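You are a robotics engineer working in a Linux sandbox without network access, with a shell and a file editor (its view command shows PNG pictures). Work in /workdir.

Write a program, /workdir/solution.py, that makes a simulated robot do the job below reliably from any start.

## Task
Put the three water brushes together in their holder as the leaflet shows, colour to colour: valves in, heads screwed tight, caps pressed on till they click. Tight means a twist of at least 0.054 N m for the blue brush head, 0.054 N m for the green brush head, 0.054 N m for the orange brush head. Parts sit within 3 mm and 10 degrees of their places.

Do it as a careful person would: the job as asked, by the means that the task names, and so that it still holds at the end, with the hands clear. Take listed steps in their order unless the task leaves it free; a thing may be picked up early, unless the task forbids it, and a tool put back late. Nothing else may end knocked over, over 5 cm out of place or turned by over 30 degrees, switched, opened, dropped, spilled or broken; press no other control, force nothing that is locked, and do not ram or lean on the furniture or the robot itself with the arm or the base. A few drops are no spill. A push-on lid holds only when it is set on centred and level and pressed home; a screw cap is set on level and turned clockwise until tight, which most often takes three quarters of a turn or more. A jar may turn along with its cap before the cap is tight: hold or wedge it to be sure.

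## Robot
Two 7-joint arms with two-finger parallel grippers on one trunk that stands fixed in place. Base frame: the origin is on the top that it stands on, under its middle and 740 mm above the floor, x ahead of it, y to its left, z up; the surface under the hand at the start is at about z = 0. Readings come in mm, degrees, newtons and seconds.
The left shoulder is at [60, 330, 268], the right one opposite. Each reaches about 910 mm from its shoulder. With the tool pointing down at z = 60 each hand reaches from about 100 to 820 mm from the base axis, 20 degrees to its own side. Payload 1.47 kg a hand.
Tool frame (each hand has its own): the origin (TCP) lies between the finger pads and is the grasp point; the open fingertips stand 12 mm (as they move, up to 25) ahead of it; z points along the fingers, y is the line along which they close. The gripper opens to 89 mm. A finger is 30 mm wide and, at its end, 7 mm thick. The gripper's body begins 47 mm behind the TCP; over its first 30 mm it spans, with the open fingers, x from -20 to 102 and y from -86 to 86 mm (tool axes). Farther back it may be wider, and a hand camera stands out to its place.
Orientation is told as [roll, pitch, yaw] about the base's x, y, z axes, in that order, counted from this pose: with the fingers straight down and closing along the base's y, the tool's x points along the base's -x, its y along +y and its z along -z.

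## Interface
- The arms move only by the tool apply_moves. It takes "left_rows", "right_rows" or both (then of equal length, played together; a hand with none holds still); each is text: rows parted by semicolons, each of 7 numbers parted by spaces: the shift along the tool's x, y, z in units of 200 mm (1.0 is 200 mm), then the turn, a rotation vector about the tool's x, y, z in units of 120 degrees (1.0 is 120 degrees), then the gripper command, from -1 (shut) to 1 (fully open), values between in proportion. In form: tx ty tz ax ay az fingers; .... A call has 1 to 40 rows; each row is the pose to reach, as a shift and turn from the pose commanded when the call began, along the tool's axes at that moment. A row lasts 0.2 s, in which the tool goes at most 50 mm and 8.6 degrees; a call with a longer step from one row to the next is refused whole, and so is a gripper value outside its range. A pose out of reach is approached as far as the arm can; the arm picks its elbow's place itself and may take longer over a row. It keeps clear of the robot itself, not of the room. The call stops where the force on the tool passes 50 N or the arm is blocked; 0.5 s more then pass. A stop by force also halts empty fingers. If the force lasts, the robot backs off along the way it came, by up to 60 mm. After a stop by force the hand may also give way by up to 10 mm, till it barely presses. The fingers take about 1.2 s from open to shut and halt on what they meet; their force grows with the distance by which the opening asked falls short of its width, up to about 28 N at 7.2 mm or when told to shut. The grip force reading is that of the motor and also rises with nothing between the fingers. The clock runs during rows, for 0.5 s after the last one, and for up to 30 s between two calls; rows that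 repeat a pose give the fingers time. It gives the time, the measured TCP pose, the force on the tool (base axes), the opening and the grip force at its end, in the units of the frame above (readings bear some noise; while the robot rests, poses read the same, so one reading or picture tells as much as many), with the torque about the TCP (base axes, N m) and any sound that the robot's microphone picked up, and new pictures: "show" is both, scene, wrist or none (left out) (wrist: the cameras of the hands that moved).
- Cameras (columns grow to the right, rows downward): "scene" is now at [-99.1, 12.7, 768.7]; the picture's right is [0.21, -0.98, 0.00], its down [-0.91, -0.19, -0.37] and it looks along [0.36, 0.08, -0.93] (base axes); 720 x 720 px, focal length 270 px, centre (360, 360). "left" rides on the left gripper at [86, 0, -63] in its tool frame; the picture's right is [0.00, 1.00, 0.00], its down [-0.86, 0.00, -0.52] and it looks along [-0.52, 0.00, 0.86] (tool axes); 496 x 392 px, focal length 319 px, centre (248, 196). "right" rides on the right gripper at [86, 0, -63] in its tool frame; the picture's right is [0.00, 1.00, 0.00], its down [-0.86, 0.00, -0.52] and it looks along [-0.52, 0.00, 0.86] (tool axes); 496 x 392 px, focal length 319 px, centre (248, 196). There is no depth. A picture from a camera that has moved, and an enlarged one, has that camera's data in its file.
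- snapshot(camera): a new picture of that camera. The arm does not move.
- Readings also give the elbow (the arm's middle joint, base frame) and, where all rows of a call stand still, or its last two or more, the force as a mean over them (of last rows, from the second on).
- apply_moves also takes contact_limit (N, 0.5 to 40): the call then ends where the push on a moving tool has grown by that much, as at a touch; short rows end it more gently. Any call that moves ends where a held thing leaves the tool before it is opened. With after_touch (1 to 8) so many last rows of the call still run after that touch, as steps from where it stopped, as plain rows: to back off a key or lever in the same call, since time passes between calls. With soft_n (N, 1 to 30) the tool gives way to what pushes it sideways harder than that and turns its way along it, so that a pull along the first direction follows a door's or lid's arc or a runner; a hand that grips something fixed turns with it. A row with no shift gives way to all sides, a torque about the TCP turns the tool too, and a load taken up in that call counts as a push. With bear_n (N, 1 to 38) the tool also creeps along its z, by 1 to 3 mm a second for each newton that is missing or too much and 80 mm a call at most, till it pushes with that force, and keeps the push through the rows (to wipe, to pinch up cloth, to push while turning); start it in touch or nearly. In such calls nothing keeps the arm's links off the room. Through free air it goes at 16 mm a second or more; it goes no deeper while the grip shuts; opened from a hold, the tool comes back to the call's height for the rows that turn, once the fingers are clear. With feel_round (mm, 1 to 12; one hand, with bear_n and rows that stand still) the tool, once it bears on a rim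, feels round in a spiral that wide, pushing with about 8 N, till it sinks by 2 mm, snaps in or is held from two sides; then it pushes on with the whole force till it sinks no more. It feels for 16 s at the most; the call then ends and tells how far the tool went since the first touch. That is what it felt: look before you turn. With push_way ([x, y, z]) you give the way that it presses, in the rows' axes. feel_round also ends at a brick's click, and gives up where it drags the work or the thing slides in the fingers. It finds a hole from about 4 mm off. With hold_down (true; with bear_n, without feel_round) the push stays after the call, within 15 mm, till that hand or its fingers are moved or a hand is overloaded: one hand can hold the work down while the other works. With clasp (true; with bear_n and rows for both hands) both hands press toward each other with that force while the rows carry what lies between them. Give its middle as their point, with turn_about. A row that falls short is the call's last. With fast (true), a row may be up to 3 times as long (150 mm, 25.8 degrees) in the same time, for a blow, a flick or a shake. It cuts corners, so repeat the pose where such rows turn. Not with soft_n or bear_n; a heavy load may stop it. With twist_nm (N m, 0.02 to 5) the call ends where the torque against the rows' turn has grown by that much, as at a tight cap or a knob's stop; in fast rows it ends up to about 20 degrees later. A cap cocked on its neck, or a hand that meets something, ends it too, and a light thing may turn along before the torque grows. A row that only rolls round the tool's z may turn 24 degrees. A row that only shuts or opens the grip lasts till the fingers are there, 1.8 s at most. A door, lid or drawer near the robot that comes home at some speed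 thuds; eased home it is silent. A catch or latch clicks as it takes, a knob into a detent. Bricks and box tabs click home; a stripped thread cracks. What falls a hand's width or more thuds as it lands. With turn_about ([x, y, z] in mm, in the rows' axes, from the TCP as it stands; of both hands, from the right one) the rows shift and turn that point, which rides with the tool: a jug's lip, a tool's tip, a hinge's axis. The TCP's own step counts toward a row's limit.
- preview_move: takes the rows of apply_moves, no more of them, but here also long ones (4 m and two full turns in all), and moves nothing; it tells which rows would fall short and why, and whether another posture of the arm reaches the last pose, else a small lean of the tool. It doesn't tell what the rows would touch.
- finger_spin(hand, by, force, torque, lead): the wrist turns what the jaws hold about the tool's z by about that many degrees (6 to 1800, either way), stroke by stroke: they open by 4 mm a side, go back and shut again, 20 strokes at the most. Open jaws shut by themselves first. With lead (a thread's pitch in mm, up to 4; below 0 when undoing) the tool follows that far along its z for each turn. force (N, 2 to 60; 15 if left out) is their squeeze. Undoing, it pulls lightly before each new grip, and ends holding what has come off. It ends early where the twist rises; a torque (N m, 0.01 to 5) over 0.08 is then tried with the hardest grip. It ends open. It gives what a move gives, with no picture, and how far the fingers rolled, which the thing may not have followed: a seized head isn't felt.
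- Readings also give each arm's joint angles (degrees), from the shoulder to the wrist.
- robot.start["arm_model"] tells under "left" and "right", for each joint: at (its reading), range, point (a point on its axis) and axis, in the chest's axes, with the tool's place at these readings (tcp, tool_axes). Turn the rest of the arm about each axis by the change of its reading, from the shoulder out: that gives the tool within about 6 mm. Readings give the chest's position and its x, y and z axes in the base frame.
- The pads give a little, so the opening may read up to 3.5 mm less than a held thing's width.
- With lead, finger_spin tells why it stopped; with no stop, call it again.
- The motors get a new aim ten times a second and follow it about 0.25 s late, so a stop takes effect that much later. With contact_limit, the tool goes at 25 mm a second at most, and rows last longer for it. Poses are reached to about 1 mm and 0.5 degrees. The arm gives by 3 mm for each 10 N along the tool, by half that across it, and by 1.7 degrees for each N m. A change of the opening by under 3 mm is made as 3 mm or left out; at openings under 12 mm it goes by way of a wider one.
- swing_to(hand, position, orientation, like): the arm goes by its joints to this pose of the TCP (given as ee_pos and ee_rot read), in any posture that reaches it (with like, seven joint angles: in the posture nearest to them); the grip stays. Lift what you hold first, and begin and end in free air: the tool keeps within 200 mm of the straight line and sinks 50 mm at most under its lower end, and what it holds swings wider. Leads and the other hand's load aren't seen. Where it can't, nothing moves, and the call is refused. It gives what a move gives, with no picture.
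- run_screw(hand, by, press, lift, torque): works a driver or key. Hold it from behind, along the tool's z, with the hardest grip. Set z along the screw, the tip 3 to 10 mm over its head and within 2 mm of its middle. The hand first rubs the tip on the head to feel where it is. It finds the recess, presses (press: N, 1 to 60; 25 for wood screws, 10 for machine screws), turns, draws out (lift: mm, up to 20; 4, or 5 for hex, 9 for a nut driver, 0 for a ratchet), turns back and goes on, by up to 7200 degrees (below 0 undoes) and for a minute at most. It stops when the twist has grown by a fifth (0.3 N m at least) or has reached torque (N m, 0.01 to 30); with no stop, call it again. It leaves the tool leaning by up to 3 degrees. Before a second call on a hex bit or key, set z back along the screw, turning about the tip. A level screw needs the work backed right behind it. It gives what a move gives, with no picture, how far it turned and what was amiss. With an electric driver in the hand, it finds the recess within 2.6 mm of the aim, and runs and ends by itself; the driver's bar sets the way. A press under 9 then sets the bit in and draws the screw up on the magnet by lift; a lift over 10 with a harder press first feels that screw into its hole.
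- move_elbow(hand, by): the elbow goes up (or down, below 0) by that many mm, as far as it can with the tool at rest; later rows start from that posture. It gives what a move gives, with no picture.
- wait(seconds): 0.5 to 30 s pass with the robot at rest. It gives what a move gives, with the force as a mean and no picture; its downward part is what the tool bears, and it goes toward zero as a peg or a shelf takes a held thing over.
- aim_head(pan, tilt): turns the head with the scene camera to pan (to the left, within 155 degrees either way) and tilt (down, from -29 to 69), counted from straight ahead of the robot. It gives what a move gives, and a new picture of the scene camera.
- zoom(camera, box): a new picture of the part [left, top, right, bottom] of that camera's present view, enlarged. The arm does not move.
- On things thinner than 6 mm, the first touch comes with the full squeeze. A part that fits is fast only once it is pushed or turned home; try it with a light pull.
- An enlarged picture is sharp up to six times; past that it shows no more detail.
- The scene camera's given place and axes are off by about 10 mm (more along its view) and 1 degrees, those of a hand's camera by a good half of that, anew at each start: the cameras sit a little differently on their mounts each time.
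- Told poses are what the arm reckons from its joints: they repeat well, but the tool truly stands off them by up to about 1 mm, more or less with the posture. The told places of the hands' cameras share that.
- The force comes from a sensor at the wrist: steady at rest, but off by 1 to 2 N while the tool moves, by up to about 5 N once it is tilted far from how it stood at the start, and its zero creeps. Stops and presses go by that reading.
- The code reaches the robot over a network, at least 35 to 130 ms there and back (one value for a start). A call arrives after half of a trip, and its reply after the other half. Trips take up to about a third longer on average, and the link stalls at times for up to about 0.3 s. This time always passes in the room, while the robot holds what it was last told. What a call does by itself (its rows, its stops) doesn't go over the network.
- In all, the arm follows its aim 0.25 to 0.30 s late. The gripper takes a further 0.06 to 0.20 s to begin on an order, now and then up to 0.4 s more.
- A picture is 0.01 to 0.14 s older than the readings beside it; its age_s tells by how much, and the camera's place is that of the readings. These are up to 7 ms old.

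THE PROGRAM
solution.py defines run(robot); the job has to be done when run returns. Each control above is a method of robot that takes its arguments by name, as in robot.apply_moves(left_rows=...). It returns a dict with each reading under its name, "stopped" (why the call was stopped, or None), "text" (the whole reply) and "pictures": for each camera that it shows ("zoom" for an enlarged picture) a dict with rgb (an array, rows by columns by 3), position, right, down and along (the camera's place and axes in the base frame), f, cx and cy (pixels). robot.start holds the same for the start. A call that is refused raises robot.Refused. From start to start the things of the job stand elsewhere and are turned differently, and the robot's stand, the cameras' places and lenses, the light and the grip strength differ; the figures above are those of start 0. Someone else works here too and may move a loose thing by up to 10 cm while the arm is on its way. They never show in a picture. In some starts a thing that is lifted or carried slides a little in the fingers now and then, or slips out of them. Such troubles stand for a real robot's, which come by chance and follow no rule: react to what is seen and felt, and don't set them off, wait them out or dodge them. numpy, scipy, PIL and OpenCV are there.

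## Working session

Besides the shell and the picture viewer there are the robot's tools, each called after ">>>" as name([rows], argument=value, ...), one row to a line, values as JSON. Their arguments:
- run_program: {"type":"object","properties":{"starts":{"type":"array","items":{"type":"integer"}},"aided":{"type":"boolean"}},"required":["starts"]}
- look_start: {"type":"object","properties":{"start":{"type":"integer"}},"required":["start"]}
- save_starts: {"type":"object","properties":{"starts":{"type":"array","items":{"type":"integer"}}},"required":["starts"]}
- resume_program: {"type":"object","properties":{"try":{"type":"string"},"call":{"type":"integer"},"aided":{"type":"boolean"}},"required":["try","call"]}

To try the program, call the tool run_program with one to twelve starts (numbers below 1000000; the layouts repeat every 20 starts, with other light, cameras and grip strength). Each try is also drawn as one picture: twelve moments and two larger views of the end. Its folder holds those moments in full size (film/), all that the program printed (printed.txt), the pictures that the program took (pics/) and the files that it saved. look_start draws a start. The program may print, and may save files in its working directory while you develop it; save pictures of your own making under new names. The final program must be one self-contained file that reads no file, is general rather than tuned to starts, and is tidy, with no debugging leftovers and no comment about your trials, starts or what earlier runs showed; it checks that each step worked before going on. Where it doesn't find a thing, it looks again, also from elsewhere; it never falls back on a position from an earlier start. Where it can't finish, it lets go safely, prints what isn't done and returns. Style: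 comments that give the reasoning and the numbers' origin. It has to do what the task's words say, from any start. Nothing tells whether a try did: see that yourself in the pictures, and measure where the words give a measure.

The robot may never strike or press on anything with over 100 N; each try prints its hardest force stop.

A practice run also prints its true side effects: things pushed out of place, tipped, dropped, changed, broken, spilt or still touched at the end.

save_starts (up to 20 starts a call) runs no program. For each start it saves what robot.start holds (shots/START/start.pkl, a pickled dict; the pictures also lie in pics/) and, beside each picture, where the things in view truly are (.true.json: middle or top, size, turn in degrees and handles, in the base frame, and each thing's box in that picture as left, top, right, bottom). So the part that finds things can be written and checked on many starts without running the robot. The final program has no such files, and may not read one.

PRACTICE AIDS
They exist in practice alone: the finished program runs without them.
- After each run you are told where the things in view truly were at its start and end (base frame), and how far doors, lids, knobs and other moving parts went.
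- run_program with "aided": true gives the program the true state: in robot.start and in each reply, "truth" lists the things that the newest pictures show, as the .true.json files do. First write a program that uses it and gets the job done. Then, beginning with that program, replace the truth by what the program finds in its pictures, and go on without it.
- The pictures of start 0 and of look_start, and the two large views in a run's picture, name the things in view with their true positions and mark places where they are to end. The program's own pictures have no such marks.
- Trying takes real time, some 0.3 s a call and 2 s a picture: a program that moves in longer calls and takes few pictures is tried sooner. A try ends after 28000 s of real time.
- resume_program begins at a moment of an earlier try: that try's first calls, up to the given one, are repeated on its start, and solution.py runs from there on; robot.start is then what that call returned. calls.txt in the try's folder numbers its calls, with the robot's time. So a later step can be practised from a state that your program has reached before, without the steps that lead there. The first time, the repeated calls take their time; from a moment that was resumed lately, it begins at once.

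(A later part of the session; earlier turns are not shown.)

```bash
cd /workdir; ls; wc -l src/*; cat build.sh; cat src/a_head.py src/b_geom.py src/c_arm.py
```

```text
__pycache__
build.sh
dev
pics
runs
shots
solution.py
src
start0
    17 src/a_head.py
    73 src/b_geom.py
   135 src/c_arm.py
    80 src/d_world.py
    92 src/e_shapes.py
   244 src/f_picture.py
   190 src/g_see.py
   296 src/h_hand.py
   210 src/i_plan.py
   164 src/j_scout.py
   424 src/k_job.py
  1925 total
#!/bin/bash
# build.sh final | dev [RUN CALL]
cd /workdir
if [ "$1" = final ]; then cat src/*.py > solution.py; else
 if [ -n "$2" ]; then R="('/workdir/runs/$2/calls.pkl',$3)"; else R=None; fi
 (cat src/*.py $EXTRA; echo "REPLAY=$R"; cat dev/harness.py) > solution.py; fi
python -m py_compile solution.py
"""Put three water brushes together in their holder: barrels, valves, heads, caps.

The hand cameras map the table and find the parts. Each part is looked at again just before it is
gripped and once more in the fingers, is set in by feel, and is checked before the next one is begun.
Lengths are in mm and angles in degrees (joint angles in radians); a pose is a 4 x 4 matrix.
"""
import collections
import contextlib
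import copy
import functools
import itertools

import cv2
import numpy as np
from scipy import ndimage
from scipy.spatial.transform import Rotation


# ---------------------------------------------------------------------------------------------------
# Geometry
# ---------------------------------------------------------------------------------------------------

UP = np.array([0.0, 0.0, 1.0])
TOOL_DOWN = np.diag([-1.0, 1.0, -1.0])  # the tool's axes at roll = pitch = yaw = 0


class Setback(Exception):
    """A step did not work, but may work if it is tried afresh."""


class Refusal(Setback):
    """The robot would not do as it was told, and has not moved."""


def unit(v):
    v = np.asarray(v, float)
    return v / np.linalg.norm(v, axis=-1, keepdims=True)


def pose(axes=np.eye(3), origin=(0, 0, 0)):
    result = np.eye(4)
    result[:3, :3], result[:3, 3] = axes, origin
    return result


def shift(x=0.0, y=0.0, z=0.0):
    return pose(origin=(x, y, z))


def turn(x=0.0, y=0.0, z=0.0):
    """The pose that turns by this rotation vector."""
    return pose(Rotation.from_rotvec([x, y, z], degrees=True).as_matrix())


def frame(origin, z, x):
    """The pose with this z axis whose x axis comes nearest to x."""
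    y = unit(np.cross(z, x))
    return pose(np.column_stack([np.cross(y, unit(z)), y, unit(z)]), origin)


def inverse(a):
    return np.linalg.inv(a)


def carry(a, points):
    """The points of frame a (or of a stack of frames), told in the frame that a is told in."""
    return np.asarray(points, float) @ np.swapaxes(a[..., :3, :3], -1, -2) + a[..., None, :3, 3]


def rotation_vector(a):
    return Rotation.from_matrix(a[:3, :3]).as_rotvec(degrees=True)


def heading(degrees):
    return np.array([np.cos(np.radians(degrees)), np.sin(np.radians(degrees)), 0.0])


def direction(azimuth, rise):
    return heading(azimuth) * np.cos(np.radians(rise)) + UP * np.sin(np.radians(rise))


def tilt_of(a):
    """How far the z axis of a pose leans from straight up."""
    return np.degrees(np.arccos(np.clip(a[2, 2], -1, 1)))


def corner_distance(excess):
    """Signed distance from a box or a cylinder, given how far the points lie beyond each of its faces."""
    return np.linalg.norm(np.maximum(excess, 0), axis=-1) + np.minimum(excess.max(-1), 0)


# ---------------------------------------------------------------------------------------------------
# The robot's shape and kinematics
# ---------------------------------------------------------------------------------------------------

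FULL_OPENING = 89.0
PAD_HALF_WIDTH, PAD_LENGTH, PAD_CORNER = 15.5, 40.0, 3.0  # measured in pictures of the fingers
CAMERA_MOUNT = frame((86, 0, -63), (-0.5171, 0, 0.8559), (0, 1, 0))  # in the tool frame, as specified


def fingertip(opening):
    """How far the fingertips stand ahead of the TCP: they swing on 55 mm links from 12 (open) to 25."""
    return np.sqrt(55 ** 2 - (opening / 2 - 8.95) ** 2) - 30.04


def gripper_balls(opening):
    """The gripper as rows of (x, y, z, radius) in the tool frame, measured in pictures of it.

    The fingers are drawn tightly, since they have to pass between things; the rest has 3 to 5 mm to spare.
    """
    y, tip = opening / 2, fingertip(opening)
    finger = [(x, y + 3.5, tip - 3.5, 3.5) for x in np.linspace(-12, 12, 7)]
    finger += [(x, y + 3.5, tip - z, 3.5) for x in (-12, 12) for z in np.linspace(8, 36.5, 7)]
    finger += [(x, y + 8, tip - z, 5.5) for x in (-3.5, 3.5) for z in (14, 22, 30, 38)]
    finger += [(0, v, z, 11) for v, z in np.linspace((y + 8, tip - 46), (47 + 0.35 * opening, -49), 4)]
    body = [(0, v, z, 30) for v in (-28, 0, 28) for z in (-73, -100)]
    body += [(0, v, z, 42) for v in (-14, 14) for z in (-132, -165)]
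    body += [(-42, 0, -95, 24), (-42, 0, -113, 24), (55, 0, -100, 24), (86, 0, -78, 23), (92, 0, -90, 23)]
    return np.vstack([finger, np.multiply(finger, (1, -1, 1, 1)), body])


def finger_boxes(opening):
    """The pads and the fingers' backs as (pose, half sizes) in the tool frame, with half a mm to spare."""
    y, tip = opening / 2, fingertip(opening)
    return [(shift(0, side * (y + out), tip - back), half) for side in (-1, 1)
            for out, back, half in ((3.5, 20, (16, 4, 20.5)), (10, 29, (9, 4, 19)))]


def thinned(balls):
    """Every large ball and every fourth small one: enough where centimetres are kept free."""
    return balls[(balls[:, 3] > 6) | (np.arange(len(balls)) % 4 == 0)]


def carry_balls(a, balls):
    centres = carry(a, balls[:, :3])
    return np.concatenate([centres, np.broadcast_to(balls[:, 3:], centres.shape[:-1] + (1,))], -1)


def gap_between(a, b):
    """The least gap between two sets of balls, for each entry of a stack."""
    apart = np.linalg.norm(a[..., :, None, :3] - b[..., None, :, :3], axis=-1)
    return (apart - a[..., :, None, 3] - b[..., None, :, 3]).min((-1, -2))


class Arm:
    """Kinematics of one arm from the robot's own model; every method works on a stack of postures."""

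    def __init__(self, start, name):
        model = start["arm_model"][name]
        chest = pose(np.transpose(start["chest axes"]), start["chest position"])
        self.zero, self.limits = np.radians(model["at"]), np.radians(model["range"])
        self.points = carry(chest, model["point"])
        self.axes = unit(np.array(model["axis"]) @ chest[:3, :3].T)
        self.tool = chest @ frame(model["tcp"], model["tool_axes"][2], model["tool_axes"][0])
        self.shoulder = self.points[0]
        self.roll_sign = np.sign(self.axes[6] @ self.tool[:3, 2])  # the last joint's way in a roll about the tool's z
        # The arm is kept from reaching round behind the mast, from leaning far back and from stretching.
        self.ease = self.limits.copy()
        self.ease[0], self.ease[1, 0], self.ease[3, 0] = np.radians((-112, 112)), np.radians(-66), np.radians(36)

    def forward(self, q):
        """The tool's pose, and a point on each joint's axis with that axis."""
        rot, move = np.tile(np.eye(3), (len(q), 1, 1)), np.zeros((len(q), 3))
        points, axes = [], []
        for point, axis, angle in zip(self.points, self.axes, (q - self.zero).T[:, :, None, None]):
            points.append(rot @ point + move)
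            axes.append(rot @ axis)
            k = np.cross(np.eye(3), axis)
            rot = rot @ (np.eye(3) + np.sin(angle) * k + (1 - np.cos(angle)) * (k @ k))
            move = points[-1] - rot @ point
        chain = np.tile(np.eye(4), (len(q), 1, 1))
        chain[:, :3, :3], chain[:, :3, 3] = rot, move
        return chain @ self.tool, np.stack(points, 1), np.stack(axes, 1)

    def solve(self, goal, q, rounds=40):
        """Damped least squares from the postures q to a pose: the postures, and which of them reach it."""
        lever = 200.0  # a radian of turn counts like this many mm
        for _ in range(rounds):
            tool, points, axes = self.forward(q)
            twist = np.cross(tool[:, :3, :3], goal[..., :3, :3], axis=-2).sum(-1) / 2
            error = np.hstack([(goal[..., :3, 3] - tool[:, :3, 3]) / lever, twist])
            jac = np.concatenate([np.cross(axes, tool[:, None, :3, 3] - points) / lever, axes], 2)
            normal = jac.transpose(0, 2, 1) @ jac + 1e-3 * np.eye(6)
            step = (jac @ np.linalg.solve(normal, error[..., None]))[..., 0]
            step /= np.maximum(1, np.abs(step).max(1, keepdims=True) / 0.4)
            q = np.clip(q + step, *self.limits.T)
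        miss = np.abs(tool - goal)[:, :3] * (lever, lever, lever, 1)
        return q, miss.max((1, 2)) < 1.0

    def seeds(self, goal):
        """Elbow-up postures that face the goal, with the elbow swung out and the wrist rolled by steps."""
        way = goal[:3, 3] - 200 * goal[:3, 2] - self.shoulder
        facing = np.degrees(np.arctan2(way[1], way[0])) * self.axes[0, 2]
        return np.radians([(facing - swing, -20, swing, 115, 0, 75, roll)
                           for swing in (-70, -35, 0, 35, 70) for roll in (-130, 0, 130)])

    def strain(self, q):
        """How awkward postures are; infinite within 8 degrees of a limit, where the arm leaves its path."""
        room = np.degrees(np.minimum(q - self.ease[:, 0], self.ease[:, 1] - q))
        cost = (np.maximum(0, 1 - room / 30) ** 2).sum(1) * 4
        cost += np.maximum(0, 1 - np.abs(q[:, 5]) / 0.6) ** 2 * 3  # the wrist is singular when straight
        cost += 0.3 * q[:, 2] ** 2 + 0.15 * q[:, 4] ** 2
        return np.where(room.min(1) < 8, np.inf, cost)

    def balls(self, q):
        """The tool's pose and the links as balls: the pedestal and upper arm, and the forearm and wrist.

        The joint housings stand out sideways; they are drawn on both sides, which leaves some to spare.
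        """
        tool, points, axes = self.forward(q)
        shoulder, bend, elbow, wrist = points[:, 1], points[:, 2], points[:, 3], points[:, 5]
        forearm = wrist + 190 * unit(axes[:, 4] * ((elbow - wrist) * axes[:, 4]).sum(1, keepdims=True))
        knuckle = tool[:, :3, 3] - 247 * tool[:, :3, 2]
        upper = [(shoulder * (1, 1, 0) + z * UP, 66) for z in (0, 60, 120, 180)]
        upper += [(shoulder + (bend - shoulder) * t + side * (1 - t) * axes[:, 1], 60)
                  for t in (0, 0.25, 0.5, 0.75) for side in (-40, 40)] + [(bend, 58)]
        lower = [(elbow + (forearm - elbow) * t + side * (1 - t) * axes[:, 3], 54)
                 for t in (0, 0.35, 0.7) for side in (-50, 50)]
        lower += [(forearm + (wrist - forearm) * t + side * t * axes[:, 5], 47)
                  for t in (0, 0.33, 0.67, 1) for side in (-35, 35)]
        lower += [(knuckle + z * tool[:, :3, 2], 44) for z in (-5, 40)]
        upper, lower = (np.stack([np.column_stack([c, np.full(len(q), r)]) for c, r in links], 1)
                        for links in (upper, lower))
        return tool, upper, lower
```

```bash
cd /workdir; cat src/d_world.py src/h_hand.py
```

```text
# ---------------------------------------------------------------------------------------------------
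# What is in the way
# ---------------------------------------------------------------------------------------------------

MAP_CORNER, MAP_CELL, MAP_SHAPE = np.array([-20.0, -400.0]), 2.0, (380, 520)


class World:
    """The obstacles, as signed distances."""

    def __init__(self):
        # Till the table is mapped the hands stay at the height at which they start, above all on it.
        self.floor, self.walls = 270.0, np.array([600.0, 470.0])
        self.bare, self.clutter = None, None  # maps: where the table is bare, and the distance from clutter
        # Boxes are (pose, half sizes). The head's mast stands between the arms: foot, foot plate and pole.
        self.boxes = {"foot": (shift(), (48, 48, 75)), "plate": (shift(-15, 0, 88), (85, 30, 22)),
                      "pole": (shift(-45), (75, 38, 900))}
        self.pedestals, self.parts, self.holder = [], [], None

    def box_distance(self, points):
        return np.min([corner_distance(np.abs((points - place[:3, 3]) @ place[:3, :3]) - half)
                       for place, half in self.boxes.values()], 0)

    def part_distance(self, points, without=None):
        return np.min([np.full(points.shape[:-1], np.inf)] + [
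            part.distance(points) for part in self.parts if part is not without and part.pose is not None], 0)

    def ground(self, places):
        """The height of what a thing would lie on at these places: the table, the board or the holder."""
        heights = np.zeros(places.shape[:-1])
        for place, half in (self.boxes[name] for name in ("board", "holder") if name in self.boxes):
            heights[(np.abs((places - place[:2, 3]) @ place[:2, :2]) < half[:2]).all(-1)] = 2 * half[2]
        return heights

    def fixed_distance(self, points):
        gaps = [(self.walls - points[..., :2]).min(-1), self.box_distance(points)]
        gaps += [np.maximum(np.linalg.norm(points[..., :2] - p[:2], axis=-1) - 64, points[..., 2] - 20)
                 for p in self.pedestals]  # the flanges on which the arms stand
        if self.clutter is not None:
            # What is not known more exactly is taken to be as bad as the leaflet's easel on top of the
            # palette: 40 mm straight up from its outline, then rising at 68 degrees to 280 mm.
            cells = np.moveaxis((points[..., :2] - MAP_CORNER) / MAP_CELL, -1, 0)
            side = ndimage.map_coordinates(self.clutter, cells, order=1, mode="nearest") - 3
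            height = points[..., 2]
            gaps.append(np.max([side, 0.927 * side + 0.375 * (height - 40), height - 280], 0))
        return np.min(gaps, 0)

    def distance(self, points, without=None, floor=True):
        gaps = np.minimum(self.fixed_distance(points), self.part_distance(points, without))
        return np.minimum(gaps, points[..., 2] - self.floor) if floor else gaps

    def clearance(self, balls, without=None):
        return (self.distance(balls[..., :3], without) - balls[..., 3]).min(-1)

    def brush(self, colour):
        return [part for part in self.parts if part.seated and part.colour == colour]

    def blocked(self, points, eye, screens, without=()):
        """Which points are hidden from an eye by a fixed box, a seated part, or screens: (boxes, balls)."""
        boxes = [box for name, box in self.boxes.items() if name in ("foot", "plate", "pole", "holder", "board")]
        boxes += [(part.pose @ shift(z=part.shape.length / 2), part.shape.bounds(0)[-1] * (1, 1, 0.5))
                  for part in self.parts if part.seated and part not in without]
        places, halves = (np.array(column) for column in zip(*boxes, *screens[0]))
        rays = points + 3 * unit(eye - points) - eye  # a point on a box's own face is not hidden by it
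        first, way = (eye - places[:, None, :3, 3]) @ places[:, :3, :3], rays @ places[:, :3, :3] + 1e-9
        middle, reach = -first / way, halves[:, None] / np.abs(way)
        in_box = np.maximum((middle - reach).max(-1), 0) < np.minimum((middle + reach).min(-1), 1)
        centres, radii = screens[1][:, :3] - eye, screens[1][:, 3:]
        along, square = centres @ rays.T, (rays ** 2).sum(1)
        share = np.clip(along / square, 0, 1)
        in_ball = (centres ** 2).sum(1)[:, None] - 2 * share * along + share ** 2 * square < radii ** 2
        return in_box.any(0) | in_ball.any(0)

    def hidden(self, points, picture, without=()):
        return self.blocked(points, picture.camera[:3, 3], picture.screens, without)

    def seat(self, part):
        """Where a part belongs, with the x axis of the holder."""
        return self.holder @ shift(0, (COLOURS.index(part.colour) - 1) * SOCKET_PITCH, part.shape.seat - SOCKET_DEPTH)

# ---------------------------------------------------------------------------------------------------
# Moving and looking with one hand
# ---------------------------------------------------------------------------------------------------

ARM_GAP = 45.0  # the robot itself halts an arm where these models of the two are about 32 mm apart
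LOOK_ASIDE = 25.0  # two pictures from this far to either side give the depth to a few tenths of a mm


class Hand:
    """One arm with its gripper and camera. Both hands share the dict of the latest readings."""

    def __init__(self, robot, name, readings, world):
        self.robot, self.name, self.readings, self.world = robot, name, readings, world
        self.arm = Arm(robot.start, name)
        self.other = None
        self.aim, self.order = self.tool, FULL_OPENING  # the pose and the opening that were asked for last
        self.held, self.in_hand = None, None  # the part in the fingers, and its pose in the tool frame
        self.way_out = None  # the pose to go back to while the fingers are down between things
        self.heard = ""  # the sounds during this hand's moves, since it was last cleared
        self.camera_error = np.eye(4)  # the camera's true pose in its told frame
        self.camera_offsets = collections.deque(maxlen=8)
        self.table_tint = np.zeros(2, np.float32)
        # An idle hand waits high in front of its own shoulder, where the other arm does not need to come.
        home = frame(self.arm.shoulder * (1, 1.03, 0) + (250, 0, 480), -UP, (1, 0, 0))
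        postures, reached = self.arm.solve(home, self.arm.seeds(home))
        self.home = postures[np.where(reached, self.arm.strain(postures), np.inf).argmin()]

    def read(self, key):
        return np.array(self.readings[f"{self.name}_{key}"], float)

    @property
    def tool(self):
        return pose(Rotation.from_euler("xyz", self.read("ee_rot"), degrees=True).as_matrix() @ TOOL_DOWN,
                    self.read("ee_pos"))

    @property
    def q(self):
        return np.radians(self.read("joint angles"))

    @property
    def opening(self):
        return float(self.read("grip_width"))

    def call(self, method, may_stop=False, towards=None, **arguments):
        """One order to the robot; a refusal, or a stop that was not asked for, is a setback."""
        try:
            reply = getattr(self.robot, method)(**arguments)
        except self.robot.Refused as refusal:
            raise Refusal(f"the robot refused {method}: {refusal}") from None
        self.readings.update(reply)
        self.heard += str(reply.get("heard", ""))
        if towards is not None:
            self.follow_aim(towards, reply.get("stopped"))
        if self.held is not None and self.opening < 2 * self.held.shape.radius - 4.5:  # the pads give 3.5 mm
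            part, self.held = self.held, None
            raise Setback(f"the {part} has slipped out of the fingers")
        if reply.get("stopped") and not may_stop:
            raise Setback(reply["stopped"])
        return reply

    def follow_aim(self, goal, stopped):
        """Rows count from the pose last commanded. The tool scatters round it by 0.3 mm, so it is kept track of."""
        way, tool = inverse(self.aim) @ goal, self.tool
        if stopped and "row's line" in stopped:
            share = (inverse(self.aim) @ tool)[:3, 3] @ way[:3, 3] / (way[:3, 3] @ way[:3, 3] + 1e-9)
            goal = self.aim @ shift(*share * way[:3, 3]) @ turn(*share * rotation_vector(way))
        elif stopped:
            goal = tool
        miss = inverse(goal) @ tool
        self.aim = goal if np.linalg.norm(np.r_[miss[:3, 3], rotation_vector(miss)]) < 2.5 else tool

    # Checking postures

    def load(self, opening=None):
        """The gripper and what it holds, as balls in the tool frame."""
        balls = gripper_balls(self.opening if opening is None else opening)
        if self.held is not None:
            balls = np.vstack([balls, carry_balls(self.in_hand, self.held.shape.balls)])
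        return balls

    def body(self, q=None):
        tool, upper, lower = self.arm.balls((self.q if q is None else q)[None])
        return np.vstack([upper[0], lower[0], carry_balls(tool[0], thinned(self.load()))])

    def screens(self, own=False):
        """What of this arm hides things from the other camera, or from its own: (boxes, balls)."""
        tool, balls = self.tool, gripper_balls(self.opening)
        balls = balls[(balls[:, 3] > 6) & (balls[:, 3] < (20 if own else np.inf))]
        _, upper, lower = self.arm.balls(self.q[None])
        return ([(tool @ place, half) for place, half in finger_boxes(self.opening)],
                np.vstack([carry_balls(tool, balls), upper[0], lower[0]]))

    def link_room(self, q, load, other):
        """How far the links stay from the room, and the whole arm from itself and from the other arm."""
        tool, upper, lower = self.arm.balls(q)
        gripper = carry_balls(tool, thinned(load))
        room = self.world.clearance(lower)
        # The upper arm stands on the table and can meet nothing low; only the walls count for it.
        room = np.minimum(room, (self.world.walls - upper[..., :2] - upper[..., 3:]).min((1, 2)))
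        moving = np.concatenate([upper[:, 4:], lower, gripper], 1)
        room = np.minimum(room, gap_between(moving, other) - ARM_GAP)
        # The balls of neighbouring links overlap by up to 25 mm where the links themselves are clear.
        own = np.minimum(gap_between(gripper, upper), gap_between(lower[:, -6:], upper) + 10)
        own = np.minimum(own, gap_between(gripper[:, gripper[0, :, 3] < 40], lower[:, :10]) + 10)
        return np.where(own < 0, own, room)

    def room(self, q, opening=None):
        """The clearance of the whole arm, with what it holds. The links, drawn amply, need a third as much."""
        load = self.load(opening)
        return np.minimum(3 * self.link_room(q, load, self.other.body()),
                          self.world.clearance(carry_balls(self.arm.forward(q)[0], load), self.held))

    def postures(self, poses, load, other=None):
        """The easiest posture from which straight moves lead through all these poses, and its cost.

        The other arm is taken to be parked, unless its balls are given.
        """
        start, reached = self.arm.solve(poses[0], self.arm.seeds(poses[0]))
        start = q = start[reached]
        cost, other = np.zeros(len(q)), self.other.body(self.other.home) if other is None else other
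        for goal in poses:
            if np.isinf(cost).all():
                return None, np.inf
            after, reached = self.arm.solve(goal, q, rounds=8)
            room = self.link_room(after, load, other)
            strain = self.arm.strain(after) + np.maximum(0, 1 - room / 30) * 2
            # Joints that race during a short move betray a singular posture.
            strain += np.maximum(0, np.abs(after - q).max(1) - 0.45) * 6
            cost, q = np.maximum(cost, np.where(reached & (room > 0), strain, np.inf)), after
        return (None, np.inf) if np.isinf(cost).all() else (start[cost.argmin()], cost.min())

    # Moving

    def line(self, goal, step=40.0, degrees=8.0, rest=0, **limit):
        """Go straight to a pose and rest there for some rows; gives whether a limit stopped the move."""
        way = inverse(self.aim) @ goal
        move, spin = way[:3, 3], rotation_vector(way)
        count = int(np.clip(np.ceil(max(np.linalg.norm(move) / step, np.linalg.norm(spin) / degrees)), 1, 40 - rest))
        shares = np.minimum(np.arange(1, count + rest + 1) / count, 1)
        rows = ";".join(" ".join(f"{v:.5f}" for v in (*move * t / 200, *spin * t / 120,
                                                       2 * self.order / FULL_OPENING - 1)) for t in shares)
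        return bool(self.call("apply_moves", bool(limit), goal, **{f"{self.name}_rows": rows}, **limit)["stopped"])

    def reach(self, goal, **options):
        """Go straight to a pose, and make sure of being there."""
        for _ in range(2):
            self.line(goal, rest=1, **options)
            if np.linalg.norm(self.tool[:3, 3] - goal[:3, 3]) < 2:
                return
        raise Setback("the arm falls short of its aim")

    def grip(self, opening):
        self.order = float(np.clip(opening, 0, FULL_OPENING))
        self.call("apply_moves", **{f"{self.name}_rows": f"0 0 0 0 0 0 {2 * self.order / FULL_OPENING - 1:.4f}"})

    def route(self, goal):
        """Postures that lead to the goal by straight lines in joint space, with as much room as can be had."""
        ends = np.array([self.q, goal])
        end_room, tools = self.room(ends), self.arm.forward(ends)[0]
        raised = [self.arm.solve(shift(z=z) @ tools, ends)[0] for z in (70, 160, 260)]
        scatter = np.random.default_rng(0).normal(0, 0.45, (60, 7))
        vias = np.vstack(raised + [r.mean(0) for r in raised] + [self.home, raised[1].mean(0) + scatter])

        def clear(a, b, wanted):
            path = np.linspace(a, b, 3 + int(np.abs(a - b).max() / 0.07))
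            # Where an end has less room than is wanted, the room has to grow as the arm leaves it.
            excused = (end_room - 2 + 2 * wanted * np.abs(path[:, None] - ends).max(-1)).min(1)
            return (self.room(path) >= np.minimum(wanted, excused)).all()

        for wanted in (25, 12) if end_room[1] > 0 else ():  # swing_to ends some degrees off the posture asked
            if clear(*ends, wanted):
                return [goal]
            usable = vias[np.isfinite(self.arm.strain(vias)) & (self.room(vias) >= wanted)]
            pairs = itertools.product([v for v in usable if clear(ends[0], v, wanted)],
                                      [v for v in usable if clear(v, goal, wanted)])
            pairs = sorted(pairs, key=lambda pair: np.linalg.norm(np.diff([ends[0], *pair, goal], axis=0), axis=1).sum())
            for first, last in pairs[:100]:
                if clear(first, last, wanted):
                    return [first, goal] if np.array_equal(first, last) else [first, last, goal]
        raise Setback("there is no clear way for the arm")

    def raised(self, q, opening=None):
        """The posture straight above this one from which the arm can swing: 30 mm clear, or as clear as may be."""
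        tools = np.array([shift(z=z) for z in range(0, 150, 20)]) @ self.arm.forward(q[None])[0][0]
        postures, reached = self.arm.solve(tools, np.tile(q, (len(tools), 1)), rounds=12)
        room = self.room(postures, opening)
        open_way = np.cumprod(reached & np.isfinite(self.arm.strain(postures)) & (room > min(room[0], 8) - 2)) > 0
        return postures[np.where(open_way, np.minimum(room, 30), -np.inf).argmax()] if open_way.any() else q

    def back_out(self):
        goal, self.way_out = self.way_out, None
        if goal is not None:
            self.line(goal, step=12)

    def swing(self, goal, retries=2):
        """Swing straight in joint space; gives whether the arm has come out in this posture.

        The robot takes another way where the tool would stray 200 mm from its line or sag by 50 mm, so the
        way is halved till the pieces stay within half of that. It is also halved if the robot refuses.
        """
        path, change = np.linspace(self.q, goal, 9), (np.abs(goal - self.q) * (1, 1, 1, 1, 1, 1, 0.4)).max()
        tools = self.arm.forward(path)[0]
        tcp = tools[:, :3, 3]
        strays = np.linalg.norm(tcp - np.linspace(tcp[0], tcp[-1], 9), axis=1).max()
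        if change > 1.1 or strays > 100 or tcp[[0, -1], 2].min() - tcp[:, 2].min() > 25:
            return self.swing(path[4], retries) and self.swing(goal, retries)
        if change > 0.01:
            angles = Rotation.from_matrix(tools[-1, :3, :3] @ TOOL_DOWN).as_euler("xyz", degrees=True)
            try:
                self.call("swing_to", towards=tools[-1], hand=self.name, position=tcp[-1].tolist(),
                          orientation=angles.tolist(), like=np.degrees(goal).tolist())
            except Refusal:
                if not retries:
                    raise
                return self.swing(path[4], retries - 1) and self.swing(goal, retries - 1)
        return np.abs(goal - self.q).max() < 0.4

    def travel(self, goal, opening=None, sink=True):
        """Rise, set the opening of an empty hand in free air, swing over a posture, and sink to it."""
        self.back_out()
        self.glide(self.raised(self.q, max(self.opening, opening or 0)))
        if opening is not None and abs(opening - self.order) > 0.5:
            self.grip(opening)
        above = self.raised(goal)
        if not any(all(self.swing(via) for via in self.route(above)) for _ in range(3)):
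            raise Setback("the arm does not take the posture that was planned")
        if sink:
            self.glide(goal)

    def glide(self, q):
        tool = self.arm.forward(q[None])[0][0]
        if np.linalg.norm(tool[:3, 3] - self.tool[:3, 3]) > 8:
            self.line(tool, step=25)

    @property
    def parked(self):
        return np.abs(self.q - self.home).max() < 0.25

    def park(self):
        if not self.parked:
            self.travel(self.home)

    def go_to(self, goal, opening=None, sink=True):
        self.other.park()
        self.travel(goal, opening, sink)

    # Looking

    def viewpoint(self, eye, target, other=None):
        """A posture that puts the camera at eye and aims it at target, with open fingers, and its cost."""
        load, best = gripper_balls(FULL_OPENING), (None, np.inf)
        for azimuth in range(0, 360, 30):
            tool = frame(eye, np.subtract(target, eye), heading(azimuth + 1)) @ inverse(CAMERA_MOUNT)
            if self.world.clearance(carry_balls(tool, load)) > 15:
                q, cost = self.postures([tool], load, other)
                if q is not None:
                    cost += 0.15 * np.abs(q - self.q).sum() + 2 * (1 + tool[2, 2])
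                    best = min(best, (q, cost), key=lambda option: option[1])
        return best

    def look_both_ways(self, around):
        """Enlarged pictures from either side of where the hand is, as far as there is room; it ends there again."""
        middle, pictures = self.aim, []
        for side in (1, -1):
            tools = middle @ np.array([shift(y=side * LOOK_ASIDE * share) for share in (0, 1 / 3, 2 / 3, 1)])
            postures, reached = self.arm.solve(tools, np.tile(self.q, (4, 1)), rounds=6)
            free = np.cumprod((reached & (self.room(postures) > 4))[1:]).sum()
            self.line(tools[free], step=25, rest=1)
            pictures.append(self.picture(around))
        self.line(middle, step=25)
        return pictures

    def camera_place(self, told):
        """A picture's told place, moved to agree with the told poses of the tool, in which the hand is steered.

        The two stand 1 to 2 mm apart. The picture's own is the less noisy, so only the mean offset is taken off.
        """
        reckoned = self.tool @ CAMERA_MOUNT
        self.camera_offsets.append(np.r_[(reckoned - told)[:3, 3], rotation_vector(reckoned @ inverse(told))])
        offset = np.mean(self.camera_offsets, 0)
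        return pose((turn(*offset[3:]) @ told)[:3, :3], told[:3, 3] + offset[:3])

    def picture(self, around=None):
        """A picture; given some points, an enlarged one that shows them all."""
        if around is None:
            return Picture(self.call("snapshot", camera=self.name)["pictures"][self.name], self)
        whole = self.robot.start["pictures"][self.name]
        size = np.array(whole["rgb"].shape[1::-1])
        seen = carry(inverse(self.tool @ CAMERA_MOUNT @ self.camera_error), around)
        pixels = seen[:, :2] / np.maximum(seen[:, 2:], 1) * whole["f"] + size / 2
        half = size / 2 * np.clip((np.ptp(pixels, axis=0) / size).max(), 1 / 6, 1)  # sharp up to six times
        middle = np.clip((pixels.min(0) + pixels.max(0)) / 2, half, size - half)
        box = np.round([*(middle - half), *(middle + half)]).tolist()
        return Picture(self.call("zoom", camera=self.name, box=box)["pictures"]["zoom"], self)
```

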